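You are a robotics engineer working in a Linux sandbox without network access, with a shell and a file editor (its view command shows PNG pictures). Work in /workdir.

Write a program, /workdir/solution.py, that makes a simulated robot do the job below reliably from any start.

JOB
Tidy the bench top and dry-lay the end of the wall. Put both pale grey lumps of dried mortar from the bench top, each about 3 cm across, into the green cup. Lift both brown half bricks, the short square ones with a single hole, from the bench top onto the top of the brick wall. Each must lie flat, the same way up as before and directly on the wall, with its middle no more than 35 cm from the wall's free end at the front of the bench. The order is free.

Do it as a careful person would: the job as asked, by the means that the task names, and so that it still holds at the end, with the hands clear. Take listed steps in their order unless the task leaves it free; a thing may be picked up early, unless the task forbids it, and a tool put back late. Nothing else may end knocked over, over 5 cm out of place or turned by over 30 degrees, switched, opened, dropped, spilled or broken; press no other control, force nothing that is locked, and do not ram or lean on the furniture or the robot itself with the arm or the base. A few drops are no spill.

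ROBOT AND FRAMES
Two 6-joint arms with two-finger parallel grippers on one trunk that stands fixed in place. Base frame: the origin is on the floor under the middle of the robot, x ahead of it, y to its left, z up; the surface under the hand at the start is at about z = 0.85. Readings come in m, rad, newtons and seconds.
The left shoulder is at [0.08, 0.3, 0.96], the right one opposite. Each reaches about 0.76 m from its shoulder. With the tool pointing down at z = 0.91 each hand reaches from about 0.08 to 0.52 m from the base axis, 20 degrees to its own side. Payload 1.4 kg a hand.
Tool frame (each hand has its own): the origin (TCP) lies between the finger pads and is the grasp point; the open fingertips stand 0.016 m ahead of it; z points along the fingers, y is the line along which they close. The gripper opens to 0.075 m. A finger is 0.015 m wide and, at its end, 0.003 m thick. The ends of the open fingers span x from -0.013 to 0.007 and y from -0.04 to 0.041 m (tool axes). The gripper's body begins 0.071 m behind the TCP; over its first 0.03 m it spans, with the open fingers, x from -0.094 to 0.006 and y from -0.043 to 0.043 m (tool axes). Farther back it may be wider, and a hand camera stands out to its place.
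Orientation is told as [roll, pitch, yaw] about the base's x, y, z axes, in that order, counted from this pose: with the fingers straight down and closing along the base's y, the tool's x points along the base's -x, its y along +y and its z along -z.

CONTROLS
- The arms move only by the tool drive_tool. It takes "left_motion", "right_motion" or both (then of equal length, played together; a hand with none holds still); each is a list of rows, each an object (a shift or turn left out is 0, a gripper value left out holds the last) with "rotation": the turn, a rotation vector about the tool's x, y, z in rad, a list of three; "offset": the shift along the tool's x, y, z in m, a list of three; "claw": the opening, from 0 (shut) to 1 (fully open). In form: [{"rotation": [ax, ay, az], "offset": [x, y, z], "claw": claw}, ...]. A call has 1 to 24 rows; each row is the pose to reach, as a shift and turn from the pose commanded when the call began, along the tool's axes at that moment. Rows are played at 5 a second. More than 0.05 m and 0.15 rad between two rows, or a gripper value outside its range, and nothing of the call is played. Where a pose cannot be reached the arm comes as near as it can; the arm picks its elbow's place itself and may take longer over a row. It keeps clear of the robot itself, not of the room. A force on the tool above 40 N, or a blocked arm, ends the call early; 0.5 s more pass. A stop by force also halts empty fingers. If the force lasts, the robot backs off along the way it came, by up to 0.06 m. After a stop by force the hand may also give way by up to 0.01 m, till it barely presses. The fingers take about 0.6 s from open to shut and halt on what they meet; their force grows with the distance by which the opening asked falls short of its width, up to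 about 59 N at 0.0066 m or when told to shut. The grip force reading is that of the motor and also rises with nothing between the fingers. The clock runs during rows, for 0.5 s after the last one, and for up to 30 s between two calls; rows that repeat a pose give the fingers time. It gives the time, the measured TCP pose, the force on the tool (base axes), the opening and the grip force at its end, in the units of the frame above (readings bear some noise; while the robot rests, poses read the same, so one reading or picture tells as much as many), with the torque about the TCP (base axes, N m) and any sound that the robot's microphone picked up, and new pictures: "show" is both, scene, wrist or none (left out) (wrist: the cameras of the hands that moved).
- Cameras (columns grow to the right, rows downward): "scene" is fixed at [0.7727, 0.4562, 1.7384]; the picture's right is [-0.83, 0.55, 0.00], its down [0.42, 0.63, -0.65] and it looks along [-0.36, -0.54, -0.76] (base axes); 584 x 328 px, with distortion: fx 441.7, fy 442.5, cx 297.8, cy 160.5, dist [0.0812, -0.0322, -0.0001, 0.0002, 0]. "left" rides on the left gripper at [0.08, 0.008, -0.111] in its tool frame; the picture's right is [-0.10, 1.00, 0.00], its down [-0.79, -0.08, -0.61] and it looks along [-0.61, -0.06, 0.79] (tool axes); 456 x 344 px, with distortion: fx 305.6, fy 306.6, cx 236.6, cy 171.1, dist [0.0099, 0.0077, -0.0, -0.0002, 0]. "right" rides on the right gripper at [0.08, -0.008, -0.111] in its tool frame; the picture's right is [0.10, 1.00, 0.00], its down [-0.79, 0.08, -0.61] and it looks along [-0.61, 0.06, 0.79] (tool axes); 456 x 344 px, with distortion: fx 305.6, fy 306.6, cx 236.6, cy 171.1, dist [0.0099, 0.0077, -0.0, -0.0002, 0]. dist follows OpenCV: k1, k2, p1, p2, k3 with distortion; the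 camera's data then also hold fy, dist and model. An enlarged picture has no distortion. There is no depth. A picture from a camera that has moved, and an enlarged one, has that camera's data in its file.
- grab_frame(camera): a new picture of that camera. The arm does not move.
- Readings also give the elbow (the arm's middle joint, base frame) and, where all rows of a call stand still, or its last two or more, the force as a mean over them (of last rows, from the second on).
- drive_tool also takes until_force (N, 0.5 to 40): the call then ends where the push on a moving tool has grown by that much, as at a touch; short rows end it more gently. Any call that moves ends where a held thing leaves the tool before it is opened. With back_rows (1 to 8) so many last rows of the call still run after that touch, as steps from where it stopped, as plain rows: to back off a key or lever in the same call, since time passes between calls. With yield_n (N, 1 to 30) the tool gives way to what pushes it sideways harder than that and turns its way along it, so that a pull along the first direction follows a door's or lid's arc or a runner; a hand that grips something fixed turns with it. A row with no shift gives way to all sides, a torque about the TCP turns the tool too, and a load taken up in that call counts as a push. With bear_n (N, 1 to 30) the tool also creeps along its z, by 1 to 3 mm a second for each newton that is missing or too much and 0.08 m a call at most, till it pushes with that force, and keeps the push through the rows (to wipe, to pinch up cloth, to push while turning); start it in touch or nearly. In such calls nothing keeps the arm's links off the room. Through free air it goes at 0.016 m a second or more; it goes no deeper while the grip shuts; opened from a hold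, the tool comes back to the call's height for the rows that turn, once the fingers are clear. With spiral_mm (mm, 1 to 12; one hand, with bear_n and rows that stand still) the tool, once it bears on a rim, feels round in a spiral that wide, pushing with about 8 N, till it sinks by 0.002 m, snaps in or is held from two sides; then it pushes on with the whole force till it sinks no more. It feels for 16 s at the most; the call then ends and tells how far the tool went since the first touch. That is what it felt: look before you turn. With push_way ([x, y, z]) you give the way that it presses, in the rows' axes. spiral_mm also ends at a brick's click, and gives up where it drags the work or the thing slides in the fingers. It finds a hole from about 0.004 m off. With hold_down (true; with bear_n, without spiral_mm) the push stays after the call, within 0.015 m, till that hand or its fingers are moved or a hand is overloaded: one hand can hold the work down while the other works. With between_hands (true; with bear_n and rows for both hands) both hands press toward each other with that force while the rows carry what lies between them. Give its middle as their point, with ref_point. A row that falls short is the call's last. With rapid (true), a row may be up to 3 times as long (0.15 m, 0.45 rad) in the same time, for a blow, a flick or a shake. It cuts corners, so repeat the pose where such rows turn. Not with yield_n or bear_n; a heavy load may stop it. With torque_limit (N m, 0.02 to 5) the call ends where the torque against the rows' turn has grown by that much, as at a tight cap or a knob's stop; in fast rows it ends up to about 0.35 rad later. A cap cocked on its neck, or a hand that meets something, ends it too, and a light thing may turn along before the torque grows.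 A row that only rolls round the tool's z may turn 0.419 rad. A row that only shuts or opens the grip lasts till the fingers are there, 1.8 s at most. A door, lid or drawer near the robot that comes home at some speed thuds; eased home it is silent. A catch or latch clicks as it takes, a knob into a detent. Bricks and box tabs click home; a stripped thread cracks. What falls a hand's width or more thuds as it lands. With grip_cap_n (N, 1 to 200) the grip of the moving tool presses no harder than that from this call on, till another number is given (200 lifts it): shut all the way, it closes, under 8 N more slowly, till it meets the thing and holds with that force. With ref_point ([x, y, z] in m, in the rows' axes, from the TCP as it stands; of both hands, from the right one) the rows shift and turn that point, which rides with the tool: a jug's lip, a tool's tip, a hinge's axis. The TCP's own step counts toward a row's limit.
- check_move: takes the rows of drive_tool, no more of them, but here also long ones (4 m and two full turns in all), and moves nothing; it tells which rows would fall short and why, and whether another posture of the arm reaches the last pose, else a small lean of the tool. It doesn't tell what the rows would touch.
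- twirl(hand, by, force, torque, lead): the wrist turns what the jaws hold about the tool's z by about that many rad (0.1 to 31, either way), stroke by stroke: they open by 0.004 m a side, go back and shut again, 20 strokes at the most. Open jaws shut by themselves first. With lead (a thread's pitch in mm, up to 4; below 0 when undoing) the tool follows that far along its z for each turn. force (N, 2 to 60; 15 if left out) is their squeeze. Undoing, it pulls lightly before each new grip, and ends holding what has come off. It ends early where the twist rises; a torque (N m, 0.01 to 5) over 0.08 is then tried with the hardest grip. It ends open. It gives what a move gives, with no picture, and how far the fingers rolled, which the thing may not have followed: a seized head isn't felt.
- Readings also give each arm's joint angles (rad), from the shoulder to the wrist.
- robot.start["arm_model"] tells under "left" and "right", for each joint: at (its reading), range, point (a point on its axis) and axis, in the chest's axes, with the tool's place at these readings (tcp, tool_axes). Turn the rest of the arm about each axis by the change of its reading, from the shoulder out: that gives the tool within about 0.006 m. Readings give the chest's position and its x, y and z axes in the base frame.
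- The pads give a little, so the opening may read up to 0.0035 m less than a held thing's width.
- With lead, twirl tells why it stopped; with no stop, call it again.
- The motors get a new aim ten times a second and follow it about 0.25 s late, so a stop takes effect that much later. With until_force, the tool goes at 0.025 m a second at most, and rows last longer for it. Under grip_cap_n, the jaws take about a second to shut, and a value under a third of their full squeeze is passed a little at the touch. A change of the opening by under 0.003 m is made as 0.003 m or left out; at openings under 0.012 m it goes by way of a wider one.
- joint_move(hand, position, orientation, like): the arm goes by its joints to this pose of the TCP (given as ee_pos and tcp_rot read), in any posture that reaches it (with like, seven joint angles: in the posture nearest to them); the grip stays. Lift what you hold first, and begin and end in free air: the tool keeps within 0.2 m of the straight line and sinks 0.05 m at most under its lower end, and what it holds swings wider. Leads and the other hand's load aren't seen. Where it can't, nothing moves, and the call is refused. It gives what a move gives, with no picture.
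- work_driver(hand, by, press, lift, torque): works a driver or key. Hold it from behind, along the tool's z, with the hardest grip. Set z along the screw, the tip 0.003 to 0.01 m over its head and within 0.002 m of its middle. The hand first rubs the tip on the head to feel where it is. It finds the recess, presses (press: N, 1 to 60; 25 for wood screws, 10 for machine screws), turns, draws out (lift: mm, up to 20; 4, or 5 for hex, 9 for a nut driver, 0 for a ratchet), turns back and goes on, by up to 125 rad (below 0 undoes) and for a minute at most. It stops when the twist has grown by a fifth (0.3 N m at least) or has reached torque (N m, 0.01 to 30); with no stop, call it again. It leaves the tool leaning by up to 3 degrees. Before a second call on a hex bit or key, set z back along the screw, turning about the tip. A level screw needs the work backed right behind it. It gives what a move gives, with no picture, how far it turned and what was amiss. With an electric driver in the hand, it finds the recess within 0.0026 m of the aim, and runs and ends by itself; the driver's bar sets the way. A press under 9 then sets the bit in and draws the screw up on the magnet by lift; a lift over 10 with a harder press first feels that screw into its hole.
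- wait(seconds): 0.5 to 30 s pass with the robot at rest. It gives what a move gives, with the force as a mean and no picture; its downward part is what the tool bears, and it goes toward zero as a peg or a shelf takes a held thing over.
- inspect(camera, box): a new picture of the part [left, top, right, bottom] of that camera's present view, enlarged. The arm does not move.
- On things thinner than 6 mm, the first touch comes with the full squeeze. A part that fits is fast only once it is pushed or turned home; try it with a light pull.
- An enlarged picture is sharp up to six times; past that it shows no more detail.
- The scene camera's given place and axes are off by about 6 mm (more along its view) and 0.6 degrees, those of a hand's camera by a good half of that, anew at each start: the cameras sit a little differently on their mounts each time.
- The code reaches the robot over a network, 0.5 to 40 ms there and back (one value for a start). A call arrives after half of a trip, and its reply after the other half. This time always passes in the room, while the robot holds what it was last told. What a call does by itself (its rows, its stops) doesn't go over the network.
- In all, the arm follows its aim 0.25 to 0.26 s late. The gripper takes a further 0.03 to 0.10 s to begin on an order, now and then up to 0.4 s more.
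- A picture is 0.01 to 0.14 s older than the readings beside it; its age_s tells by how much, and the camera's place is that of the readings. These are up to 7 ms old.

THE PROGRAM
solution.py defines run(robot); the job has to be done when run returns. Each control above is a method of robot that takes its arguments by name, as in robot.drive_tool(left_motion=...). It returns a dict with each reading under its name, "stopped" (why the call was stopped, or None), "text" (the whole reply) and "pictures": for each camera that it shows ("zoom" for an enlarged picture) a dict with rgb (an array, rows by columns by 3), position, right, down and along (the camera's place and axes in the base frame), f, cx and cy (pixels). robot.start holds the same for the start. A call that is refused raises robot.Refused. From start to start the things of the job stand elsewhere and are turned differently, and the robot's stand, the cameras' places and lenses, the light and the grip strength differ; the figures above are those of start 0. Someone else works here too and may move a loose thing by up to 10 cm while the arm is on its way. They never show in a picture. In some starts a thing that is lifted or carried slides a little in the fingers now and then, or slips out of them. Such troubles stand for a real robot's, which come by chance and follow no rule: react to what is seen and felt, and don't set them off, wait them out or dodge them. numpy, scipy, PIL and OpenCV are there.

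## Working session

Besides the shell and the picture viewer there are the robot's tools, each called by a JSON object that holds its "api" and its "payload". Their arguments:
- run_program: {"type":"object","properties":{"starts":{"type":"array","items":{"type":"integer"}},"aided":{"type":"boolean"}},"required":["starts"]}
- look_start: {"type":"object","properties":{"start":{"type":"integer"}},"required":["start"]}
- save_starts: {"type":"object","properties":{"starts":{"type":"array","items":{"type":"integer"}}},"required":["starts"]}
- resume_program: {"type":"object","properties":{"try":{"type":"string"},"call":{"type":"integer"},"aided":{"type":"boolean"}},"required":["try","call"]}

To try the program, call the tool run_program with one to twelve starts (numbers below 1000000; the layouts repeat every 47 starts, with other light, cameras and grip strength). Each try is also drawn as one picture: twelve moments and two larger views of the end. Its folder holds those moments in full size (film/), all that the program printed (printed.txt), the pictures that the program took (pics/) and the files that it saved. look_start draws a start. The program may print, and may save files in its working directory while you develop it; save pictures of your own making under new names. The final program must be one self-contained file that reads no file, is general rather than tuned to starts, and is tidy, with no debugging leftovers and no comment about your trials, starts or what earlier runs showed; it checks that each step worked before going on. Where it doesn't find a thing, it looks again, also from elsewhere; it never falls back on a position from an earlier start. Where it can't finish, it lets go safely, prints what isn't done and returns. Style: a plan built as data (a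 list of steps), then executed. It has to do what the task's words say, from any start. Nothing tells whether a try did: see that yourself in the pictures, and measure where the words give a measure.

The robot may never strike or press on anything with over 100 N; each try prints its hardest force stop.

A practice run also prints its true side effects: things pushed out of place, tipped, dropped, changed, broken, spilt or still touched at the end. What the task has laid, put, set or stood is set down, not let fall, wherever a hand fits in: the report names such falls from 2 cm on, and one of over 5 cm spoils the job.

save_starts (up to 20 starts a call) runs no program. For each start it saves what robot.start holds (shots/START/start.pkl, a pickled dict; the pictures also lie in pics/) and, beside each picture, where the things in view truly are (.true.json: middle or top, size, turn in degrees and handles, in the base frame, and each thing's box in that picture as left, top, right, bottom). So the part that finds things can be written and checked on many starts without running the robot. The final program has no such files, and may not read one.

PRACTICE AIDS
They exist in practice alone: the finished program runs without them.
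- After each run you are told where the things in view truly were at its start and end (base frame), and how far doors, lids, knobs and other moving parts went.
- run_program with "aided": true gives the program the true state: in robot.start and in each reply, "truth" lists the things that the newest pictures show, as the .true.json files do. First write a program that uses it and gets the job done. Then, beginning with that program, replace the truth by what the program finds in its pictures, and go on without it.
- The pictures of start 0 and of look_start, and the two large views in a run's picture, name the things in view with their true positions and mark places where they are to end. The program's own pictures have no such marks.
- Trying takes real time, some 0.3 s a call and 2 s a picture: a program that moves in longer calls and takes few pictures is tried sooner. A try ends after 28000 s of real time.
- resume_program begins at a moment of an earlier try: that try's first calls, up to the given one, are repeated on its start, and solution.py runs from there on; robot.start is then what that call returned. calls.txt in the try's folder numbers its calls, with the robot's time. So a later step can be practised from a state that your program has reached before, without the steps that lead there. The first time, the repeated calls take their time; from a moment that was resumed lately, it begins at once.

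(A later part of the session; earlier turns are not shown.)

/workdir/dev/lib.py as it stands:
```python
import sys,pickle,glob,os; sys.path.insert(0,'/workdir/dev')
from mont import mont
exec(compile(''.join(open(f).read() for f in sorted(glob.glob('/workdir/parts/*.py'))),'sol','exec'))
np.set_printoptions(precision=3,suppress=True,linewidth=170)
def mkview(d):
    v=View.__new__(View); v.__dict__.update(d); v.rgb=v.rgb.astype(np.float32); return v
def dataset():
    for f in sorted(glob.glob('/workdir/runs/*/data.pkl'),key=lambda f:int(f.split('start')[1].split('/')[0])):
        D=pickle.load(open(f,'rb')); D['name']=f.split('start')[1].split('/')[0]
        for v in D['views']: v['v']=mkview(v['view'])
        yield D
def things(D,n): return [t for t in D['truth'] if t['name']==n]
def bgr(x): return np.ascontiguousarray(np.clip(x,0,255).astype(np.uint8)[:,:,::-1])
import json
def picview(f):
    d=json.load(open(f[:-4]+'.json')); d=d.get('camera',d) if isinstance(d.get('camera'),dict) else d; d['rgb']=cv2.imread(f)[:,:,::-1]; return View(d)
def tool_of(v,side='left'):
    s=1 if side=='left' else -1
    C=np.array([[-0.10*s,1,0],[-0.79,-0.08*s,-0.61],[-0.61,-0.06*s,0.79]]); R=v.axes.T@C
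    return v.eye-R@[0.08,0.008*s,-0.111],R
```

```bash
cd /workdir && cat parts/6_find.py parts/7_plan.py
```

```text
# ---------------------------------------------------------------- finding things

def peaks(grid, response, floor, spacing, most=40):
    """The places of a map's local maxima, the strongest first."""
    found = (response > floor) & (response == maximum_filter(response, int(spacing / CELL)))
    return grid[found][np.argsort(-response[found])][:most]


def shifted(image, offset):
    """The map's values at that offset (m) from each cell."""
    warp = np.c_[np.eye(2), -np.asarray(offset) / CELL]
    return cv2.warpAffine(np.float32(image), warp, image.shape[::-1],
                          borderMode=cv2.BORDER_REPLICATE)


def find_pits(view, z):
    """Dark spots the size of a brick's hole, with a lighter face all round them."""
    grid, tones, seen = view.from_above(z)
    light = np.where(seen, tones[..., LIGHT], 0).astype(np.float32)
    face = cv2.GaussianBlur(light, (0, 0), 1.0)
    ring = np.sort([shifted(face, 0.027 * way) for way in AROUND[::3]], axis=0)
    depth = ring[2] - cv2.GaussianBlur(light, (0, 0), 0.007 / CELL)
    return at_level(peaks(grid, depth * seen, 0.3, 0.06), z)


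def brown_share(view, pit):
    """How much of the face round the pit is as warm in colour as a brick."""
    face = view.tones_at(pit + at_level(0.032 * AROUND, 0))
    return np.mean(face[:, WARMTH] > view.bench_tone[WARMTH] - 0.1)


def measure_hole(view, pit):
    """A round hole's middle at the pit's level, and its apparent size against the true one."""
    middle, radii = pit[:2], np.arange(0.008, 0.029, 0.0004)
    for _ in range(2):
        spokes = at_level(middle + AROUND[:, None] * radii[:, None], pit[2])
        rise = np.gradient(np.exp(view.tones_at(spokes)[..., LIGHT]), axis=1)
        weight = np.clip(rise - 0.6 * rise.max(axis=1, keepdims=True), 1e-9, None)
        edge = middle + AROUND * (weight @ radii / weight.sum(axis=1))[:, None]
        keep = np.ones(len(edge), bool)
        for slack in (0.15, 0.1, 0.06):
            centre, sizes, angle = cv2.fitEllipse(np.float32(1000 * (edge[keep] - pit[:2])))
            if not 10 < min(sizes) <= max(sizes) < 100:
                return None
            middle = pit[:2] + np.array(centre) / 1000
            radius = unit(np.radians([angle, angle + 90])) * np.array(sizes)[:, None] / 2000
            keep = abs(length((edge - middle) @ np.linalg.inv(radius)) - 1) < slack
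            if keep.mean() < 0.75:
                return None
    across = unit(bearing(middle - view.eye[:2]) + np.pi / 2)
    scale = 2 * length(radius @ across) / HOLE_WIDTH
    is_round = 0.78 < scale < 1.25 and max(sizes) < 1.4 * min(sizes)
    return (np.r_[middle, pit[2]], scale) if is_round else None


def brick_outline(view, hole):
    """The yaw at which a half brick's edges fit best round the hole, and how clear they are."""
    angles = np.radians(np.arange(360))
    out, along = (at_level(unit(angles + turn), 0)[:, None] for turn in (0, np.pi / 2))
    halves = BRICK_HALF + np.linspace(-0.003, 0.003, 4)
    edges = hole + np.multiply.outer(halves, out) + along * np.linspace(-0.04, 0.04, 24)[:, None]

    def contrast(points):
        step = view.tones_at(points - 0.002 * out) - view.tones_at(points + 0.002 * out)
        step = np.clip(step, -0.3, 0.3) * view.shows(view.pixels(points), 4)[..., None]
        return length(step.mean(axis=-2))

    facing = out[:, 0] @ (view.eye - hole) > BRICK_HALF
    score = (contrast(edges) + 0.5 * facing * contrast(edges - [0, 0, BRICK_HEIGHT])).max(axis=0)
    score = gaussian_filter1d(score.reshape(4, 90).sum(axis=0), 2, mode="wrap")
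    return angles[score.argmax()], score.max() - np.median(score)


def find_bricks(view, z, by_size=False):
    """The half bricks whose tops are near the level: brown, square, with a lone round hole.

    With by_size, a hole's apparent size tells its distance, which suits a near camera.
    """
    holes = list(filter(None, (measure_hole(view, pit) for pit in find_pits(view, z))))
    bricks = []
    for hole, scale in holes:
        is_lone = sum(length(other - hole) < 0.072 for other, _ in holes) == 1
        fits = by_size or abs(scale - 1) < 0.045
        if is_lone and fits and brown_share(view, hole) > 0.6 and in_work_area(hole, 0.055):
            hole = view.eye + (hole - view.eye) / (scale if by_size else 1)
            yaw, clarity = brick_outline(view, hole)
            if clarity > 0.15:
                bricks.append(half_brick(hole, yaw))
    return bricks


def find_blocks(view):
    """The grey blocks, which are only in the way: a piece for each pair of holes."""
    pits = [pit for pit in find_pits(view, BRICK_TOP) if brown_share(view, pit) < 0.25
            and np.median(view.tones_at(pit + at_level(0.03 * AROUND, 0))[:, LIGHT])
            > view.bench_tone[LIGHT] - 0.9]
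    blocks = []
    for a, b in combinations(pits, 2):
        if 0.044 < length(a - b) < 0.068:
            crust = 0.0 if measure_hole(view, a) or measure_hole(view, b) else 0.009
            blocks.append(Thing((a + b) / 2 + [0, 0, 2 * crust], bearing(b - a),
                                (0.07 + crust, BRICK_HALF + crust)))
    return blocks


def lit_brick(view):
    """A picture that is brightest where a brick faces up."""
    warmth = np.minimum(view.tones[..., WARMTH], view.bench_tone[WARMTH])
    return view.tones[..., LIGHT] + 1.5 * warmth


def find_wall(view):
    """The wall, from its top: a lit, warm band, a brick wide, that stops short at the front."""
    grid, _, seen = view.from_above(WALL_TOP)
    image, borders = sample(lit_brick(view), view.pixels(at_level(grid, WALL_TOP))), []
    for side, (along, cells) in product((-1, 1), ((0.14, 140), (0.025, 20))):
        step = shifted(image, (0, -0.007 * side)) - shifted(image, (0, 0.007 * side))
        step = cv2.blur(np.clip(step, -0.3, 0.3) * seen, (cells, 1))
        borders.append(shifted(step, (along, side * BRICK_HALF)))
    across = cv2.blur(image, (1, 36))
    beyond = np.max([shifted(across, (-gap, 0)) for gap in (0.005, 0.015, 0.025, 0.035)], axis=0)
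    borders.append(np.minimum(shifted(across, (0.005, 0)) - beyond, 0.3) * seen)
    warmth = cv2.blur(view.tones_at(at_level(grid, WALL_TOP))[..., WARMTH], (140, 36))
    is_warm = shifted(warmth, (0.14, 0)) > view.bench_tone[WARMTH] - 0.15
    score = (np.min(borders, axis=0) + 0.1 * np.mean(borders, axis=0)) * is_warm
    for end in at_level(peaks(grid, score, 0.15, 0.03, most=1), WALL_TOP):
        return fit_wall(view, Wall(end, 0.0), [0.015, 0.015, 0.0001, 0.1, 0.0001])
    return None


def fit_wall(view, wall, leeway):
    """The wall fitted to its top's edges, within a leeway in x, y, z, heading and slope."""
    image = lit_brick(view)
    border = [(x, side * BRICK_HALF, 0, -side) for side in (-1, 1) for x in np.linspace(0, 0.28, 28)]
    border += [(0, y, 1, 0) for y in np.linspace(-0.04, 0.04, 20)]
    outline, inward = (at_level(half, 0) for half in np.hsplit(np.array(border), 2))
    insets = np.outer([1, -1], [0.0015, 0.004, 0.012, 0.022])
    probes = (outline + np.multiply.outer(insets, inward)).reshape(-1, 3)

    def misfit(guesses):
        turns = Rotation.from_euler("ZY", guesses[3:].T).as_matrix()
        points = guesses[:3].T[:, None] + probes @ turns.swapaxes(1, 2)
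        inner, outer = np.hsplit(sample(image, view.pixels(points)), 2)
        return -np.tanh(3 * (inner - outer)).mean(axis=1)

    bounds = np.r_[wall.end, wall.heading, 0][:, None] + np.outer(leeway, [-1, 1])
    fit = differential_evolution(misfit, bounds, strategy="randtobest1bin", popsize=40, maxiter=60,
                                 tol=0.002, seed=0, polish=False, vectorized=True, updating="deferred")
    note("wall fit", fit.x, fit.fun, fit.nit)  # DEV
    return Wall(at_level(fit.x[:2], WALL_TOP), fit.x[3]) if fit.fun < -0.45 else None


def find_cups(view, by_size=False):
    """The green cup, if it is in view, from a cone fitted to its outline."""
    green = (view.tones[..., GREEN] > view.bench_tone[GREEN] + 0.17).astype(np.uint8)
    green = cv2.morphologyEx(green, cv2.MORPH_OPEN, np.ones((5, 5), np.uint8))
    blobs, _ = cv2.findContours(green, cv2.RETR_EXTERNAL, cv2.CHAIN_APPROX_NONE)
    levels = np.linspace(-CUP_HEIGHT, 0, 30)
    radii = np.linspace(CUP_FOOT_RADIUS, CUP_RIM_RADIUS, 30)
    upright = np.array([BENCH_Z + CUP_HEIGHT, 0, 0])
    trust = np.array([0.4, 0.04, 0.04]) * (1 if by_size else 100)

    def gaps(guess, rays):
        tilt = Rotation.from_rotvec([*guess[3:], 0]).as_matrix()
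        eye, ways = (view.eye - guess[:3]) @ tilt, rays @ tilt
        hits = eye[:2] + (ways[:, :2] / ways[:, 2:])[:, None] * (levels - eye[2])[:, None]
        return np.r_[(length(hits) - radii).min(axis=1), trust * (guess[2:] - upright)]

    for blob in sorted(blobs, key=cv2.contourArea, reverse=True)[:3]:
        first = view.on_level(blob[:, 0].mean(axis=0), BENCH_Z + CUP_HEIGHT / 2)
        area = cv2.contourArea(blob) / view.pixels_per_metre(first)**2
        hull = cv2.convexHull(blob)
        edge = np.array([pixel for pixel in blob[::2, 0].astype(float)
                         if cv2.pointPolygonTest(hull, pixel, True) < 2 and view.shows(pixel, 3)])
        if 0.003 < area < 0.03 and in_work_area(first) and len(edge) > 20:
            fit = least_squares(gaps, np.r_[first[:2], upright], args=[view.rays(edge)],
                                loss="soft_l1", f_scale=0.001, x_scale=[1, 1, 1, 10, 10])
            DEBUG.append((fit.x, np.median(abs(fit.fun)), np.median(fit.fun), area))  # DEV
            if np.median(abs(fit.fun)) < 0.004 and abs(fit.x[2] - upright[0]) < 0.035:
                return [Thing(fit.x[:3], radius=CUP_RIM_RADIUS)]
    return []


def best_loop(gain):
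    """For each spoke the index of its radius on the closed, smooth loop with the most gain."""
    spokes, count = gain.shape
    jump = -0.004 * np.subtract.outer(np.arange(count), np.arange(count))**2
    total, came_from = np.zeros(count), []
    for row in np.tile(gain, (3, 1)):
        came_from.append((total + jump).argmax(axis=1))
        total = (total + jump).max(axis=1) + row
    path = [total.argmax()]
    for sources in came_from[:0:-1]:
        path.append(sources[path[-1]])
    return np.array(path[::-1][spokes:2 * spokes])


def long_axis(moments, sight):
    """The yaw of a flattish lump's long axis, from the moments of its outline as seen aslant."""
    steep, flat = -sight[2], 0.22 * (1 - sight[2]**2)
    along = (moments["mu02"] - flat * moments["mu20"]) / (steep**2 + flat)
    return bearing(sight) - np.arctan2(2 * moments["mu11"] / steep, along - moments["mu20"]) / 2


def measure_lump(view, point, shaded=False):
    """Outline the grey spot at the point; gives it as a lump, and how like one it is.

    Unlike a stain, a lump has a sharp outline and, out of the shade, a lit top and a dark foot.
    """
    sight = (point - view.eye) / length(point - view.eye)
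    across = np.cross(sight, UP[:3]) / length(sight[:2])
    plane = np.array([across, np.cross(across, sight)])
    radii, shift = np.arange(0, 0.032, 0.0007), np.zeros(2)
    for _ in range(3):
        spokes = point + (shift + AROUND[:, None] * radii[:, None]) @ plane
        light, warmth, _ = np.moveaxis(view.tones_at(spokes) - view.bench_tone, -1, 0)
        lighter, warmer = (np.roll(tone, -2, 1) - np.roll(tone, 2, 1) for tone in (light, warmth))
        edge = np.minimum(abs(lighter), 0.25) + 1.5 * np.clip(warmer, -0.05, 0.2)
        ground = min(np.percentile(warmth[:, 28:36], 60), 0)
        border = 0.4 * ground + 0.6 * np.median(warmth[:, 3:10])
        grey = np.cumsum(np.clip(border - warmth, -0.1, 0.03), axis=1)
        loop = best_loop(edge + 0.3 * grey - 9 * ((radii < 0.005) | (radii > 0.024)))
        outline = shift + AROUND * radii[loop, None]
        moments = cv2.moments(np.float32(1000 * outline))
        shift = np.array([moments["m10"], moments["m01"]]) / moments["m00"] / 1000
    depth = loop[:, None] - np.arange(len(radii))
    inside, ring = (depth > 1) & (radii > 0.002), (depth < -5) & (depth > -12)
    top = np.percentile(light[inside], 90)
    foot = np.median(np.where(abs(depth - 1) <= 3, light, np.inf)[AROUND[:, 1] < -0.5].min(axis=1))
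    size = 2 * np.sqrt(moments["m00"] / np.pi) / 1000
    signs = {"in view": 9.0 * view.shows(view.pixels(point + outline @ plane)).all(),
             "size": min((size - 0.006) / 0.011, (0.044 - size) / 0.014),
             "sharp": np.percentile(edge[depth == 0], 25) / 0.3,
             "greyer than its ground": (np.median(warmth[ring]) - np.median(warmth[inside])) / 0.13}
    if not shaded:
        signs |= {"bright": (top + 0.5) / 0.6,
                  "paler than its ground": (top - np.percentile(light[ring], 75)) / 0.28,
                  "relief": (top - foot) / 0.6,
                  "dark foot": (np.median(light[ring]) - foot + 0.2) / 0.35,
                  "not on a wooden handle": (0.33 - np.percentile(warmth[ring], 92)) / 0.2}
    DEBUG.append((point, signs, point + outline @ plane))  # DEV
    lump = Thing(view.on_level(view.pixels(point + shift @ plane), point[2]),
                 long_axis(moments, sight), radius=np.ptp(outline[:, 0]) / 2, above=LUMP_Z - BENCH_Z)
    return lump, min(signs.values())


def stand_out(image, radius):
    """By how much each cell of a map exceeds what mostly lies round it."""
    soft = cv2.GaussianBlur(image, (0, 0), 0.005 / CELL)
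    return soft - np.sort([shifted(soft, radius * way) for way in AROUND[::4]], axis=0)[8]


def find_lumps(view, z=LUMP_Z, enough=0.56):
    """The lumps that lie in the light, the likeliest first."""
    grid, tones, seen = view.from_above(z)
    warmth = tones[..., WARMTH] - view.bench_tone[WARMTH]
    pale = stand_out(tones[..., LIGHT] - np.clip(warmth, -0.3, 0), 0.03)
    grey = cv2.GaussianBlur(warmth, (0, 0), 0.003 / CELL) < -0.15
    spots = at_level(peaks(grid, pale * seen * grey, 0.12, 0.04), z)
    lumps = []
    for lump, likeness in sorted((measure_lump(view, spot) for spot in spots), key=lambda m: -m[1]):
        if likeness > enough and all(apart(lump.place, other.place) > 0.018 for other in lumps):
            lumps.append(lump)
    return lumps


def nearest(things, expected, name, within=0.08):
    close = [thing for thing in things if apart(thing.place, expected.place) < within]
    if not close:
        raise Setback(f"the hand's camera does not show the {name}")
    return min(close, key=lambda thing: apart(thing.place, expected.place))


def spot_brick(view, expected):
    """The half brick in a hand's view, measured again at the level that its size first gave."""
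    first = [brick for rise in (-0.015, 0, 0.015)
             for brick in find_bricks(view, expected.place[2] + rise, by_size=True)
             if abs(brick.place[2] - expected.place[2]) < 0.035]
    first = nearest(first, expected, "half brick")
    return min(find_bricks(view, first.place[2], by_size=True) + [first],
               key=lambda brick: apart(brick.place, first.place) > 0.02)


def spot_lump(view, expected):
    """The lump in a hand's view, where it may well lie in the hand's shade."""
    z = expected.place[2]
    for enough in (0.56, 0.4):
        lumps = find_lumps(view, z, enough)
        if any(apart(lump.place, expected.place) < 0.03 for lump in lumps):
            return nearest(lumps, expected, "lump")
    grid, tones, seen = view.from_above(z)
    grey = stand_out(-tones[..., WARMTH], 0.022) * seen * (apart(grid, expected.place) < 0.03)
    for spot in at_level(peaks(grid, grey, 0.04, 0.04, most=1), z):
        lump, likeness = measure_lump(view, spot, shaded=True)
        lumps += [lump] if likeness > 0.56 else []
    return nearest(lumps, expected, "lump")


def crossing(sights, z):
    """The place that agrees best with lines of sight and, loosely, with a level."""
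    across = [np.cross(np.eye(3), (point - eye) / length(point - eye)) for eye, point in sights]
    offsets = [matrix @ point for matrix, (_, point) in zip(across, sights)]
    best = np.linalg.pinv(np.vstack([*across, [0, 0, 0.35]])) @ np.hstack([*offsets, 0.35 * z])
    return np.r_[best[:2], z]


def pinpoint_lump(view, from_above, z):
    """The lump as a look from above placed it, bettered by a close view if that shows it too."""
    first = Thing(crossing([from_above], z))
    try:
        close = Sight(view.eye, spot_lump(view, first).place)
    except Setback:
        note("unseen from close by")  # DEV
        return first
    off = length(view.pixels(close.point) - view.pixels(first.place))
    note("off", off / view.pixels_per_metre(first.place))  # DEV
    is_same = off < 0.01 * view.pixels_per_metre(first.place)
    return Thing(crossing([from_above, close], z)) if is_same else first


def spot_cup(view, expected):
    return nearest(find_cups(view, by_size=True), expected, "cup", within=0.14)


# ---------------------------------------------------------------- choosing poses

def choices(*ranges):
    """One array for each range, which together run through all combinations."""
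    return [values.ravel() for values in np.meshgrid(*ranges)]


def hand_points(opening):
    """Points on the outside of the fingers, their rails, the camera and the wrist (tool axes)."""
    fingers = [(x, side * (opening / 2 + 0.003 + taper * back), 0.016 - back)
               for back in np.linspace(0, 0.075, 13) for side in (-1, 1)
               for x, taper in np.linspace((0.006, 0.33), (-0.005 - 0.9 * back, 0.25), 3)]
    rails = product((-0.094, -0.044, 0.006), (-0.043, 0, 0.043), (-0.06,))
    camera = product((0.069, 0.105), (-0.026, 0.026), (-0.101, -0.137))
    wrist = at_level(0.09 * AROUND[12:37:4], 0) - LINKS[5]
    return np.array([*fingers, *rails, *camera, *wrist])


def riding(poses, points):
    """Where points that are given in tool axes lie at each pose."""
    return poses[..., None, :3] + points @ tool_axes(poses).swapaxes(-1, -2)


def clearance(poses, points, obstacles):
    placed = riding(poses, points)
    return np.min([np.ones(len(poses))] + [thing.gap(placed).min(axis=1) for thing in obstacles], 0)


def workable(side, poses, rise=HOVER):
    return reachable(side, poses) & reachable(side, poses + rise * UP, spare=0.6)


def finger_poses(point, depth, heading, lean, aside=0.0):
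    """Poses with the fingers that deep past the point's level, and centred on it at that level."""
    cos, sin = np.cos(lean), np.sin(lean)
    drop = 0.016 * cos + 0.006 * sin - depth
    rear, front = (drop - 0.006 * sin) / cos, (drop + 0.0194 * sin) / (cos + 0.9 * sin)
    local = np.c_[0.45 * front - 0.0067, 0 * lean - aside, (rear + front) / 2]
    poses = np.c_[0 * local, heading + 0 * lean, lean]
    poses[:, :3] = point - np.einsum("nij,nj->ni", tool_axes(poses), local)
    return poses


def lookout_pose(side, point, obstacles, attempt=0):
    """A pose at travelling height with the point well in view; another at each attempt."""
    back, aside, turn, lean = choices(np.linspace(0, 0.3, 31), (0, 0.03, 0.06), (0, -0.35, 0.35),
                                      np.linspace(0.1, 0.7, 13))
    heading = bearing(point - SHOULDER[side]) + turn
    places = point[:2] - back[:, None] * unit(heading) + aside[:, None] * unit(heading + np.pi / 2)
    poses = np.c_[at_level(places, TRAVEL_Z), heading, lean]
    eyes = riding(poses, CAMERA_MOUNT[None])[:, 0]
    slant = np.arctan2(apart(eyes, point), eyes[:, 2] - point[2])
    good = (reachable(side, poses) & (slant > lean + CAMERA_SLANT - 0.2)
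            & (clearance(poses, hand_points(FULL_OPENING), obstacles) > 0.025))
    if not good.any():
        raise Setback("the hand cannot get a view of it")
    costs = back + aside + 0.1 * lean + 0.3 * abs(turn - (0, -0.35, 0.35)[attempt % 3])
    return poses[good][costs[good].argmin()]


def carry_route(corners, points, obstacles):
    """The lowest route by way of the corners on which the riding points clear the obstacles."""
    first, last = corners[0], corners[-1]
    poses = trace(corners, 0.015)
    poses[:, 2] = first[2]
    placed = riding(poses, points)
    gone = np.r_[0, np.cumsum(pose_distance(poses[1:], poses[:-1]))]
    rise = np.r_[np.zeros(len(poses) - 1), last[2] - first[2]].clip(0)
    for thing in obstacles:
        gaps = thing.side_gap(placed)
        over = gaps < np.minimum(max(gaps[0].min() - 0.002, 0.002) + 0.3 * gone, 0.02)[:, None]
        rise = np.maximum(rise, (over * (thing.place[2] + thing.above - placed[..., 2])).max(axis=1))
    poses[:, 2] += CARRY_GAP + (rise - 1.5 * abs(gone[:, None] - gone)).max(axis=1)
    return np.vstack([first, poses, last])


def depth_in_hole(lean):
    """How deep a finger goes into a brick's hole; less so when it leans far."""
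    return 0.02 - 0.022 * np.clip(lean - 0.78, 0, None)


def brick_foot(brick):
    square = AROUND[::2] / abs(AROUND[::2]).max(axis=1, keepdims=True)
    return brick.place + at_level(BRICK_HALF * square @ frame(brick.yaw), -BRICK_HEIGHT)


def plan_brick(wall, brick, obstacles, favoured=None):
    """The cheapest route, from pinch to release, that takes the brick onto the wall."""
    turn, lean = choices(np.arange(-2, 2) * np.pi / 2, np.linspace(0.15, 1.0, 18))
    depth, hand, foot = depth_in_hole(lean), hand_points(PINCH_OPENING), brick_foot(brick)

    def trouble(poses):
        room = clearance(poses, hand, obstacles)
        twist = np.clip(abs(joints_at("right", poses)[:, 4:]) - 0.6, 0, None).sum(axis=1)
        cost = 30 * np.clip(0.014 - room, 0, None) + 0.2 * twist
        return np.where(workable("right", poses) & (room > 0), cost, np.inf)

    takes = finger_poses(brick.place, depth, brick.yaw % (np.pi / 2) + turn, lean, PINCH_ASIDE)
    level = brick.place[2] + (0 if wall.is_under(brick.place) else LAID_TOP - BRICK_TOP)
    gives = [finger_poses(at_level(slot.place[:2], level), depth, slot.yaw, lean, PINCH_ASIDE)
             for slot in wall.free_slots(obstacles)]
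    costs = trouble(takes) + 0.3 * abs(lean - 0.4) + 3 * np.clip(lean - 0.75, 0, None)
    if favoured is not None:
        costs += np.minimum(length(takes[:, 3:] - favoured[3:]) + 4 * apart(takes, favoured), 0.2)
    costs = np.ravel([costs + trouble(poses) + 0.2 * rank for rank, poses in enumerate(gives)])
    best = Choice(np.inf, None)
    for index in np.argsort(costs)[:40]:
        if costs[index] >= best.cost:
            break
        take, give = takes[index % len(takes)], np.vstack(gives)[index]
        points = np.vstack([hand, (foot - take[:3]) @ tool_axes(take)])
        for away, beside in product([(0, 0), *(0.06 * AROUND[12:37:6])], (0.0, 0.11)):
            corners = [take, take + [*away, 0, 0, 0], give + [0, beside, 0, 0, 0], give]
            route = carry_route(corners, points, obstacles)
            climb = route[:, 2].max() - max(take[2], give[2]) - CARRY_GAP
            detour = length(np.diff(route[:, :3], axis=0)).sum() - apart(take, give)
            cost = costs[index] + 3 * climb + 0.4 * detour
            if cost < best.cost and reachable("right", route, spare=0.5).all():
                best = Choice(cost, route)
    return best


def plan_drag(wall, brick, obstacles, favoured=None):
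    """A route on which shut fingers in the brick's hole draw it nearer, clear of all else."""
    heading = bearing(brick.place - SHOULDER["right"])
    leans = np.arange(0.3 if favoured is None else favoured[4], 1.2, 0.05)
    hooks = finger_poses(brick.place, depth_in_hole(leans) - 0.003, heading, leans)
    best = Choice(np.inf, None)
    for hook, turn, far in product(hooks[workable("right", hooks)][:1], np.linspace(-1.2, 1.2, 17),
                                   (0.05, 0.075, 0.1)):
        shift = np.r_[-far * unit(heading + turn), 0]
        route = np.linspace(hook, hook + np.r_[shift, 0, 0], 11)
        swept = brick_foot(brick) + (route - hook)[:, None, :3]
        gaps = np.array([thing.side_gap(swept).min(axis=1) for thing in obstacles]).clip(max=0.025)
        cost = abs(apart(route[-1], SHOULDER["right"]) - EASY_REACH) - 2 * gaps[:, -1].min()
        if (cost < best.cost and (gaps > gaps[:, :1] - 0.004).all()
                and wall.has_bench_under(brick.place + shift) and workable("right", route).all()
                and clearance(route, hand_points(0.02), obstacles).min() > 0.005):
            best = Choice(cost, route[[0, -1]])
    return best


def plan_lump(side, lump, obstacles, favoured=None):
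    """The roomiest pose with the fingertips on the bench at either side of the lump."""
    turn, lean = choices(np.linspace(-1.6, 1.6, 33), np.linspace(0.0, 0.9, 19))
    heading = bearing(lump.place - SHOULDER[side]) + turn
    middle = lump.place + at_level(0.002 * unit(heading), 0)
    poses = finger_poses(middle, LUMP_Z - BENCH_Z, heading, lean)
    sight_line = np.linspace(0.3, 1, 5)[:, None] * CAMERA_MOUNT
    room = clearance(poses, np.vstack([hand_points(LUMP_OPENING), sight_line]), obstacles)
    costs = 30 * np.clip(0.022 - room, 0, None) + 0.7 * abs(lean - 0.3) + 0.04 * turn**2
    costs += 0.15 * np.sin(heading - lump.yaw)**2
    if favoured is not None:
        costs += np.minimum(0.5 * length(poses[:, 3:] - favoured[3:]), 0.15)
    costs[~(workable(side, poses) & (room > -0.005))] = np.inf
    return Choice(costs.min(), poses[[costs.argmin()]])


def plan_relay(side, wall, obstacles):
    """The pose that sets a lump down on the roomiest spot that both hands reach."""
    spots = np.transpose(choices(np.linspace(0.34, 0.5, 9), np.linspace(-0.1, 0.1, 11), [LUMP_Z]))
    room = np.min([thing.side_gap(spots) for thing in obstacles], axis=0).clip(max=0.08)
    worth = room - 0.1 * length(spots[:, :2]) + [wall.has_bench_under(spot) for spot in spots]
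    return plan_lump(side, Thing(spots[worth.argmax()]), obstacles)


def plan_cup(side, width, cup, obstacles, favoured=None):
    """The pose that holds a lump as near to the cup's floor as the hand fits in."""
    turn, lean, ahead, height = choices(np.linspace(-0.8, 0.8, 5), np.linspace(0.25, 0.9, 14),
                                        np.linspace(-0.003, 0.018, 8), np.linspace(0.008, 0.04, 17))
    heading = bearing(cup.place - SHOULDER[side]) + turn
    spots = cup.place + np.c_[ahead[:, None] * unit(heading), height + CUP_FLOOR - CUP_HEIGHT]
    poses = finger_poses(spots + [0, 0, LUMP_Z - BENCH_Z], LUMP_Z - BENCH_Z, heading, lean)
    hand = hand_points(width + 0.006)
    placed = riding(poses, hand[hand[:, 0] < 0.01]) - cup.place
    bore = CUP_BORE_RADIUS + placed[..., 2].clip(max=0) * (CUP_RIM_RADIUS - CUP_FOOT_RADIUS) / CUP_HEIGHT
    room = past_corner(bore - length(placed[..., :2]), placed[..., 2]).min(axis=1)
    room = np.minimum(room, clearance(poses, hand, obstacles) - 0.005)
    costs = 100 * np.clip(0.003 - room, 0, None) + 10 * height + 0.1 * lean + 0.08 * turn**2
    if favoured is not None:
        costs += np.minimum(0.5 * length(poses[:, 3:] - favoured[3:]), 0.15)
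    costs[~(workable(side, poses, CUP_HEIGHT) & (room > 0))] = np.inf
    note("cup room", room[costs.argmin()], height[costs.argmin()], ahead[costs.argmin()])  # DEV
    return Choice(costs.min(), poses[[costs.argmin()]])
```

```bash
cd /workdir && cat parts/8_job.py; cat dev/build.sh dev/exp_grip3.py dev/g2.py
```

```text
# ---------------------------------------------------------------- the job

class Job:
    """What is known of the bench, and the actions that the plan is made of.

    Things are mapped as the right hand finds the wall. A hand's own view of a thing
    differs a little from the map, and the things round it are taken to differ alike.
    """

    def __init__(self, robot):
        self.robot = robot
        self.arms = {side: Arm(robot, side) for side in SHOULDER}
        self.wall, self.scene_error, self.seen = None, np.zeros(3), {}
        self.laid, self.unconfirmed, self.failures, self.lumps_in_cup = [], [], [], 0

    # Looking.

    def views(self):
        """The scene camera's view with the arms out of it, then views from the hands."""
        for arm in self.arms.values():
            arm.park()
        yield scene_mosaic(self.robot), self.scene_error
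        for side, pose in LOOKOUTS:
            arm = self.arms[side]
            arm.open(FULL_OPENING)
            arm.travel(np.array(pose))
            view = arm.look()
            arm.park()
            yield view, np.zeros(3)

    def survey(self, *wanted):
        """Map the bench afresh, from as many views as it takes to see the wanted things."""
        if self.wall is None:
            raise Impasse("the bench cannot be mapped without the wall")
        self.seen = {"bricks": list(self.unconfirmed), "lumps": [], "cups": [], "blocks": []}
        for view, error in self.views():
            for kind, things in self.things_in(view, error).items():
                self.seen[kind] += [thing for thing in things if all(
                    apart(thing.place, known.place) > 0.07 for known in self.seen[kind])]
            note("survey", {k: [t.place.round(3).tolist() for t in v] for k, v in self.seen.items()})  # DEV
            if all(self.candidates(kind, most_failures=1) for kind in wanted):
                return
        for kind in wanted:
            if not self.candidates(kind):
                raise Impasse(f"no view shows any {kind} that could be tried")

    def things_in(self, view, error):
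        def mapped(things, nearest, farthest):
            moved = [thing.moved(-error) for thing in things]
            return [thing for thing in moved if nearest < self.wall.locate(thing.place)[1] < farthest]

        cups = find_cups(view)
        lumps = [lump for lump in find_lumps(view) if not any(
            cup.side_gap(view.on_level(view.pixels(lump.place), cup.place[2])) < -0.002 for cup in cups)]
        lumps = [lump for lump in lumps
                 if any(apart(lump.place, shoulder) < FULL_REACH for shoulder in SHOULDER.values())]
        strays = [brick for brick in mapped(find_bricks(view, LAID_TOP), -0.06, 0.06)
                  if all(apart(brick.place, laid.place) > 0.06 for laid in self.laid)]
        return {"bricks": mapped(find_bricks(view, BRICK_TOP), 0.06, 0.8) + strays,
                "lumps": mapped(lumps, 0.1, 1), "cups": mapped(cups, 0.1, 1),
                "blocks": mapped(find_blocks(view), 0.12, 1)}

    def failures_at(self, thing):
        return sum(apart(thing.place, place) < 0.008 for place in self.failures)

    def candidates(self, kind, most_failures=3):
        """The things of a kind that have been tried least often where they now lie."""
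        fewest = min([most_failures, *map(self.failures_at, self.seen[kind])])
        return [thing for thing in self.seen[kind] if self.failures_at(thing) == fewest]

    def obstacles(self, mapped, found=None):
        """All that stands round a mapped thing, for a hand that has found it a little way off."""
        shift = np.clip((found or mapped).place - mapped.place, -0.025, 0.025)
        loose = [thing.moved(shift) for things in self.seen.values() for thing in things
                 if thing is not mapped]
        return loose + [thing.moved(shift * UP[:3]) for thing in self.laid + self.wall.obstacles()]

    def home_in(self, arm, mapped, spot, plan, hover=HOVER):
        """Look, plan and come nearer until the hand hovers over the start of its route."""
        attempt = self.failures_at(mapped)
        in_doubt = arm.taken_at is None and attempt == 0
        self.failures.append(mapped.place)
        arm.travel(lookout_pose(arm.side, mapped.place, [mapped] + self.obstacles(mapped), attempt))
        thing, favoured = mapped, None
        for tolerance in [0.05] + 5 * [0.036]:
            thing = spot(arm.look(), thing)
            note("spotted", thing.place, thing.yaw, "mapped", mapped.place)  # DEV
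            if in_doubt and apart(thing.place, mapped.place) > tolerance:
                raise Setback("it is no longer where it was mapped")
            cost, route = plan(thing, self.obstacles(mapped, thing), favoured)
            if cost == np.inf:
                raise Setback("there is no room or reach for the hand")
            if length((route[0] + hover * UP - arm.goal) * [1, 1, 0.7, 0.07, 0.07]) < 0.008:
                return thing, route
            favoured = route[0]
            arm.travel(favoured + hover * UP)
            arm.settle(0.004, rounds=3)
        raise Setback("the looks at it do not agree")

    # The wall and the half bricks.

    def gauge_wall(self):
        """Find the wall, then measure its end from close by with the hand that lays the bricks."""
        arm = self.arms["right"]
        for count, (view, _) in enumerate(self.views()):
            rough = find_wall(view)
            if rough is not None:
                arm.travel(np.r_[rough.point(-0.02, 0.055, 0.07), rough.heading, 0.3])
                self.wall = fit_wall(arm.look(), rough, [0.05, 0.05, 0.03, 0.12, 0.12])
                arm.park()
            if self.wall is not None:
                if count == 0:
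                    self.scene_error = at_level((rough.end - self.wall.end)[:2], 0)
                    self.wall = replace(self.wall, heading=rough.heading)
                return
        raise Impasse("no view shows the wall's end")

    def lay_brick(self, hardest=np.inf):
        self.survey("bricks")
        arm, plan = self.arms["right"], partial(plan_brick, self.wall)
        mapped = min(self.candidates("bricks"),
                     key=lambda brick: (plan(brick, self.obstacles(brick)).cost, brick.place[0]))
        if self.wall.carries(mapped) and self.confirm_laid(arm, mapped):
            return
        if self.is_worth_dragging(mapped, plan):
            self.drag_brick(arm, mapped)
            return
        if plan(mapped, self.obstacles(mapped)).cost > hardest:
            raise Impasse("it lies awkwardly, and is left until the lumps are out of its way")
        arm.open(PINCH_OPENING)
        brick = self.carry_brick(arm, *self.home_in(arm, mapped, spot_brick, plan))
        self.unconfirmed = [other for other in self.unconfirmed if other is not mapped] + [brick]
        if not self.confirm_laid(arm, brick):
            raise Setback("the half brick is not seen lying squarely on the wall")

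    def confirm_laid(self, arm, expected):
        """Look at a brick on the wall, and count it if it lies as it should."""
        arm.travel(lookout_pose(arm.side, expected.place, [expected] + self.obstacles(expected),
                                self.failures_at(expected)))
        try:
            brick = spot_brick(arm.look(), expected)
        except Setback:
            return False
        note("confirm", self.wall.locate(brick.place), brick.place[2] - LAID_TOP, brick.yaw)  # DEV
        if self.wall.carries(brick):
            self.laid.append(half_brick(at_level(brick.place[:2], LAID_TOP), brick.yaw))
            self.failures = []
            self.unconfirmed = [other for other in self.unconfirmed if other is not expected]
        return self.wall.carries(brick)

    def is_worth_dragging(self, brick, plan):
        """Whether the brick is much easier to pinch nearer by; two failures reverse the choice."""
        obstacles = self.obstacles(brick)
        cost, drag = plan(brick, obstacles).cost, plan_drag(self.wall, brick, obstacles).route
        if drag is None or cost == np.inf:
            return drag is not None
        gain = cost - plan(brick.moved((drag[1] - drag[0])[:3]), obstacles).cost
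        return gain > -AWKWARD and (cost > AWKWARD and gain > 0.1) != (self.failures_at(brick) > 1)

    def drag_brick(self, arm, mapped):
        """Spread the fingers in the brick's hole and slide it nearer, pressing lightly down."""
        arm.open(0.0)
        _, (hook, end) = self.home_in(arm, mapped, spot_brick, partial(plan_drag, self.wall))
        arm.insert(hook)
        try:
            arm.bear(-3.0)
            arm.open(0.02, force=20)
            arm.play(trace([hook, end], 0.006), load=-6.0)
        finally:
            arm.relax()
            arm.open(0.0)
            arm.move(arm.goal + HOVER * UP, step=0.006)

    def carry_brick(self, arm, brick, route):
        """Pinch the brick, take it along the route and let go; gives it as it should then lie."""
        take, give = route[0], route[-1]
        arm.insert(take)
        arm.take(PINCH_WIDTHS)
        arm.bear(BRICK_WEIGHT)
        arm.move(route[1], step=0.006)
        arm.settle(0.006, rounds=3)
        climbs = np.diff(route[1:-1, 2]) > 0.001
        for leg in np.split(route[2:-1], 1 + np.flatnonzero(climbs[:-1] & ~climbs[1:])):
            arm.move(*leg, step=0.02, trim=np.zeros(6))
            if arm.place[2] < arm.goal[2] - 0.006:
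                arm.settle(0.006, rounds=2)
        if apart(arm.place, give) > 0.03 or arm.settle(0.003, rounds=4) > 0.015:
            raise Setback("something is in the half brick's way")
        arm.move(give - 0.006 * UP, step=0.005)
        arm.bear(0.0)
        if abs(arm.place[2] - give[2]) > 0.02:
            arm.bear(BRICK_WEIGHT)
            raise Setback("the half brick did not come to rest at the wall's height")
        arm.relax()
        arm.let_go(PINCH_OPENING)
        arm.move(give + HOVER * UP, step=0.006)
        hole = give[:3] + tool_axes(give) @ ((brick.place - take[:3]) @ tool_axes(take))
        return half_brick(at_level(hole[:2], LAID_TOP), self.wall.heading)

    # The lumps and the cup.

    def bin_lump(self):
        self.survey("lumps", "cups")
        cup = self.seen["cups"][0]
        at_cup = {side: plan_cup(side, 0.026, cup, self.obstacles(cup)).cost for side in self.arms}
        costs = {(lump, side): plan_lump(side, lump, self.obstacles(lump)).cost + min(at_cup[side], 3)
                 for lump in self.candidates("lumps")[:2] for side in self.arms}
        lump, side = min(costs, key=costs.get)
        if min(at_cup.values()) == np.inf:
            raise Impasse("neither hand reaches into the cup")
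        self.take_lump(self.arms[side], lump)
        self.seen["lumps"].remove(lump)
        if at_cup[side] == np.inf:
            self.pass_lump_on(self.arms[side], cup)
        else:
            self.set_into_cup(self.arms[side], cup)

    def take_lump(self, arm, mapped):
        """Feel for the bench at either side of the lump, centre the fingers on it and grip."""
        arm.open(LUMP_OPENING)
        lump, (pose,) = self.home_in(arm, mapped, spot_lump, partial(plan_lump, arm.side))
        offset, drift, trim = pose - np.r_[lump.place, 0, 0], np.zeros(5), arm.trim
        for tolerance in (0.0025, 0.003, 0.004, 0.02):
            from_above, width = Sight(arm.view.eye, lump.place), 2 * lump.radius
            level = lump.place[2] + arm.touch_down(pose - drift)
            drift[:2] += arm.place[:2] - pose[:2]
            lump = pinpoint_lump(arm.look(), from_above, level)
            pose = offset + np.r_[lump.place, 0, 0]
            note("close", level - LUMP_Z, lump.place, (pose[:3] - arm.place) * 1000)  # DEV
            if apart(pose, arm.place) > 0.02 or level > LUMP_Z + 0.02:
                raise Setback("the lump is not between the fingers")
            if apart(pose, arm.place) < tolerance:
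                break
            arm.move(arm.pose + 0.02 * UP, pose + HOVER * UP, step=0.01, load=0.0, trim=trim)
            lump = spot_lump(arm.look(), lump)
        self.dbg = width, frame(pose[3]) @ (arm.place - pose[:3])[:2], arm.place  # DEV
        arm.take(LUMP_WIDTHS, LUMP_SQUEEZE)
        self.dbg += arm.opening, arm.place  # DEV
        arm.move(pose + HOVER * UP, step=0.01, load=0.0)

    def pass_lump_on(self, arm, cup):
        """Set the lump down where the hand that reaches the cup can take it."""
        cost, (pose,) = plan_relay(arm.side, self.wall, [cup] + self.obstacles(cup))
        if cost == np.inf:
            raise Setback("there is no free spot between the hands")
        arm.travel(pose + HOVER * UP)
        arm.touch_down(pose)
        arm.let_go(LUMP_OPENING)

    def set_into_cup(self, arm, mapped):
        """Lower the lump to the cup's floor and let go, opening no wider than the cup allows."""
        width = arm.opening
        plan = partial(plan_cup, arm.side, width)
        cup, (pose,) = self.home_in(arm, mapped, spot_cup, plan, hover=CUP_HEIGHT)
        self.failures.pop()
        arm.move(pose + 0.03 * UP, step=0.01)
        for _ in range(3):
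            arm.settle()
            arm.move(pose, step=0.006)
            if arm.settle(0.003, rounds=2) > 0.025:
                raise Setback("the hand did not get down into the cup")
            for rise in (0.012, 0.035):
                arm.let_go(width + 0.008)
                arm.open(arm.opening - 0.0035)
                arm.move(pose + rise * UP, step=0.008)
            arm.open(0.0, LUMP_SQUEEZE)
            width = arm.opening
            if width < LUMP_WIDTHS[0]:
                break
        arm.move(pose + CUP_HEIGHT * UP, step=0.008)
        arm.open(FULL_OPENING)  # DEV
        if apart(spot_cup(arm.look(), cup).place, pose) > CUP_FOOT_RADIUS:
            raise Setback("the cup is not where the lump was set down")
        self.lumps_in_cup += 1

    def let_go_safely(self):
        for arm in self.arms.values():
            for _ in range(3):
                try:
                    arm.put_back()
                    arm.park()
                    break
                except (Setback, self.robot.Refused) as trouble:
                    print(f"While clearing the {arm.side} hand: {trouble}")
                    arm.take_stock()


Step = namedtuple("Step", "aim action is_done")
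LAY_IF_EASY = partial(Job.lay_brick, hardest=0.5)
PLAN = [
    Step("gauge the wall's end", Job.gauge_wall, lambda job: job.wall is not None),
    Step("lay one half brick on the wall", LAY_IF_EASY, lambda job: len(job.laid) >= 1),
    Step("lay the other half brick on the wall", LAY_IF_EASY, lambda job: len(job.laid) >= 2),
    Step("put one lump into the cup", Job.bin_lump, lambda job: job.lumps_in_cup >= 1),
    Step("put the other lump into the cup", Job.bin_lump, lambda job: job.lumps_in_cup >= 2),
    Step("lay one half brick on the wall", Job.lay_brick, lambda job: len(job.laid) >= 1),
    Step("lay the other half brick on the wall", Job.lay_brick, lambda job: len(job.laid) >= 2),
]


def carry_out(job, step):
    """Try a step until it has worked, with the hands clear after each try."""
    for _ in range(TRIES):
        if step.is_done(job):
            return
        try:
            note("=====", step.aim)  # DEV
            step.action(job)
        except (Setback, job.robot.Refused) as trouble:
            print(f"Could not yet {step.aim}: {trouble}")
            note("!!!!!", trouble)  # DEV
            if isinstance(trouble, Impasse):
                return
        finally:
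            job.let_go_safely()


def run(robot):
    job = Job(robot)
    for step in PLAN * PASSES:
        carry_out(job, step)
    left = dict.fromkeys(step.aim for step in PLAN if not step.is_done(job))
    print("Not done: " + "; ".join(left) if left else "The job is done.")
#!/bin/bash
cd /workdir
if [ "$1" = final ]; then cat parts/*.py | grep -v '# DEV$' > solution.py; else cat parts/*.py dev/wrap.py $@ > solution.py; fi
python3 -c "import ast;ast.parse(open('/workdir/solution.py').read())" && wc -l solution.py
def _run(robot):
    global plan_lump, lookout_pose, LUMP_SQUEEZE, LIGHT_PRESS
    T=robot.start['truth']; job=Job(robot); L=job.arms['left']; L.park(); job.arms['right'].park()
    T=robot.grab_frame(camera='scene')['truth']
    job.obstacles=lambda *a:[]; job.failures_at=lambda t:1
    rng=np.random.default_rng(SEED+int(robot.start['left_ee_pos'][0]*1e4)+int(robot.start['right_ee_pos'][1]*-1e4))
    OB=[half_brick(np.r_[t['centre'][:2],BRICK_TOP],np.radians(t['yaw'])) for t in T if t['name']=='half brick']+[Thing(np.r_[t['centre'][:2],0.935],radius=CUP_RIM_RADIUS) for t in T if t['name']=='mixing cup']+[Thing(np.r_[t['centre'][:2],0.85+t['size'][2]],np.radians(t['yaw']),(t['size'][0]/2,t['size'][1]/2)) for t in T if 'block' in t['name']]
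    import pickle; OUT=[]
    for size in (0.027,0.034):
      t=[t for t in T if t['name']=='mortar dropping' and t['size'][0]==size]
      if not t: continue
      t=t[0]; home=np.r_[t['centre'][:2],LUMP_Z]; home[0]=max(home[0],0.39)
      def truth(): return [u for u in robot.grab_frame(camera='left')['truth'] if u['name']=='mortar dropping' and u['size'][0]==size][0]
      for k in range(COUNTS[size>0.03]):
        lump=Thing(np.r_[t['centre'][:2],LUMP_Z],radius=0.017); az=bearing(home-SHOULDER['left'])
        for _ in range(200):
            lean=rng.choice(LEANS); h=az+rng.uniform(-0.8,0.8); fw=rng.choice(FW); LUMP_SQUEEZE=float(rng.choice(FORCES)); LIGHT_PRESS=float(rng.choice(PRESS))
            mk=lambda l:finger_poses(l.place+np.r_[fw*unit(h),0],0.009,h,np.array([lean]))
            if all(workable('left',mk(x))[0] and clearance(mk(x),hand_points(LUMP_OPENING),OB)[0]>0.015 for x in (lump,Thing(home))): break
        else: break
        plan_lump=lambda side,l,o,f=None:Choice(0,mk(l)); lookout_pose=lambda *a:mk(lump)[0]+HOVER*UP
        r=dict(size=size,lean=lean,h=h,fw=fw,F=LUMP_SQUEEZE,press=LIGHT_PRESS,t0=t); job.dbg=None; n0=len(NOTES)
        try:
            L.open(LUMP_OPENING)
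            if k: L.move(lookout_pose(),trim=np.zeros(6))
            job.take_lump(L,lump); r['w1']=L.opening; r['stage']='lifted'; g=L.goal
            L.move(g+[0,0.01,0.01,0.1,0.12],g+[0,-0.01,0,-0.1,0],g+[0,0.01,0.01,0.1,0.12],g)
            r['w2']=L.opening; u=truth(); r['loc']=(np.array(u['centre'])-L.place)@L.axes; r['stage']='ok'
            p2=mk(Thing(home))[0]; p2[2]=L.taken_at[2]-0.006
            L.move(p2+0.02*UP,p2,step=0.015); L.let_go(LUMP_OPENING)
        except Setback as e:
            r['fail']=str(e); L.taken_at=None
        r['dbg']=job.dbg; r['landings']=sum(x.startswith('close') for x in NOTES[n0:])
        L.open(LUMP_OPENING); L.move(np.r_[L.goal[:2],0.92,L.goal[3:]],load=0.0)
        OUT.append(r)
        try: t=r['t1']=truth()
        except IndexError: break
        finally: pickle.dump(OUT,open('grip.pkl','wb'))
      L.park()
SEED=0; COUNTS=(14,12); LEANS=[0.3,0.45,0.6,0.75]; FW=[0,0.003,0.006]; FORCES=[7,12,20]; PRESS=[1.5,4]
exec(open('/workdir/dev/lib.py').read())
import re
from multiprocessing import Pool
def nums(s): return np.array([float(x) for x in s.replace(',',' ').split()])
def tips(v,opening):
    p,R=tool_of(v); out=[]
    g=v.rgb.mean(axis=2)
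    for sd in (-1,1):
        e=v.pixels(p+R@[0.006,sd*(opening/2+0.0015),0.016]); x0,y0=int(e[0])-22,int(e[1])-22
        w=g[y0:y0+50,x0:x0+45]; lo,hi=np.percentile(w,5),np.percentile(w[:12],50)
        m=(w<lo+0.35*(hi-lo)).astype(np.uint8); n,lab=cv2.connectedComponents(m)
        l=np.bincount(lab[-1][lab[-1]>0]).argmax(); ys,xs=np.nonzero(lab==l); t=ys<=ys.min()+1
        out.append(np.array([xs[t].mean()+x0,ys.min()+y0])-e)
    return np.array(out)
def work(d):
    G=[l.split() for l in open(d+'/grip.txt')]; N=open(d+'/notes.txt').read().split('\n')
    P=sorted(glob.glob(d+'/pics/*_left.png'),key=lambda f:int(os.path.basename(f).split('_')[0]))
    T=[tool_of(picview(f))[0] for f in P]; j=1; k=0; last=None; out=[]; looks=[]; tp=[]
    for line in N:
        m=re.search(r'left \d+ goal \[(.*?)\] miss \[(.*?)\] w (\S+)',line)
        if m:
            goal=nums(m[1]); pose=goal+nums(m[2])/1000; w=float(m[3])
            if abs(goal[2]-0.92)<1e-6 and looks:
                if last and k<len(G): out.append(dict(last,g=G[k]))
                k+=1; last=None; looks=[]
        if line.startswith('look'):
            while j<len(T) and length(T[j]-pose[:3])>0.002: j+=1
            if j==len(T): break
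            looks.append((P[j],pose,w)); j+=1
        if line.startswith('close'):
            a=re.findall(r'\[(.*?)\]',line); last=dict(pic=looks[-1][0],hover=looks[-2][0],pose=pose,w=w,lump=nums(a[0]),tri=nums(a[1]))
    for r in out:
        try: tp.append(tips(picview(r['hover']),r['w']))
        except Exception: pass
    tp=np.array(tp); print(d,len(out),len(G),np.median(tp,0).ravel(),np.std(tp,0).ravel())
    for r in out: r['tp']=np.median(tp,0).mean(0); r['s']=d.split('start')[1]
    return out
if __name__=='__main__':
    R=sum(Pool(8).map(work,[os.path.dirname(f) for f in glob.glob(f'/workdir/runs/{sys.argv[1]}_*/grip.txt')]),[])
    pickle.dump(R,open(f'/workdir/dev/grip{sys.argv[1]}.pkl','wb'))
```

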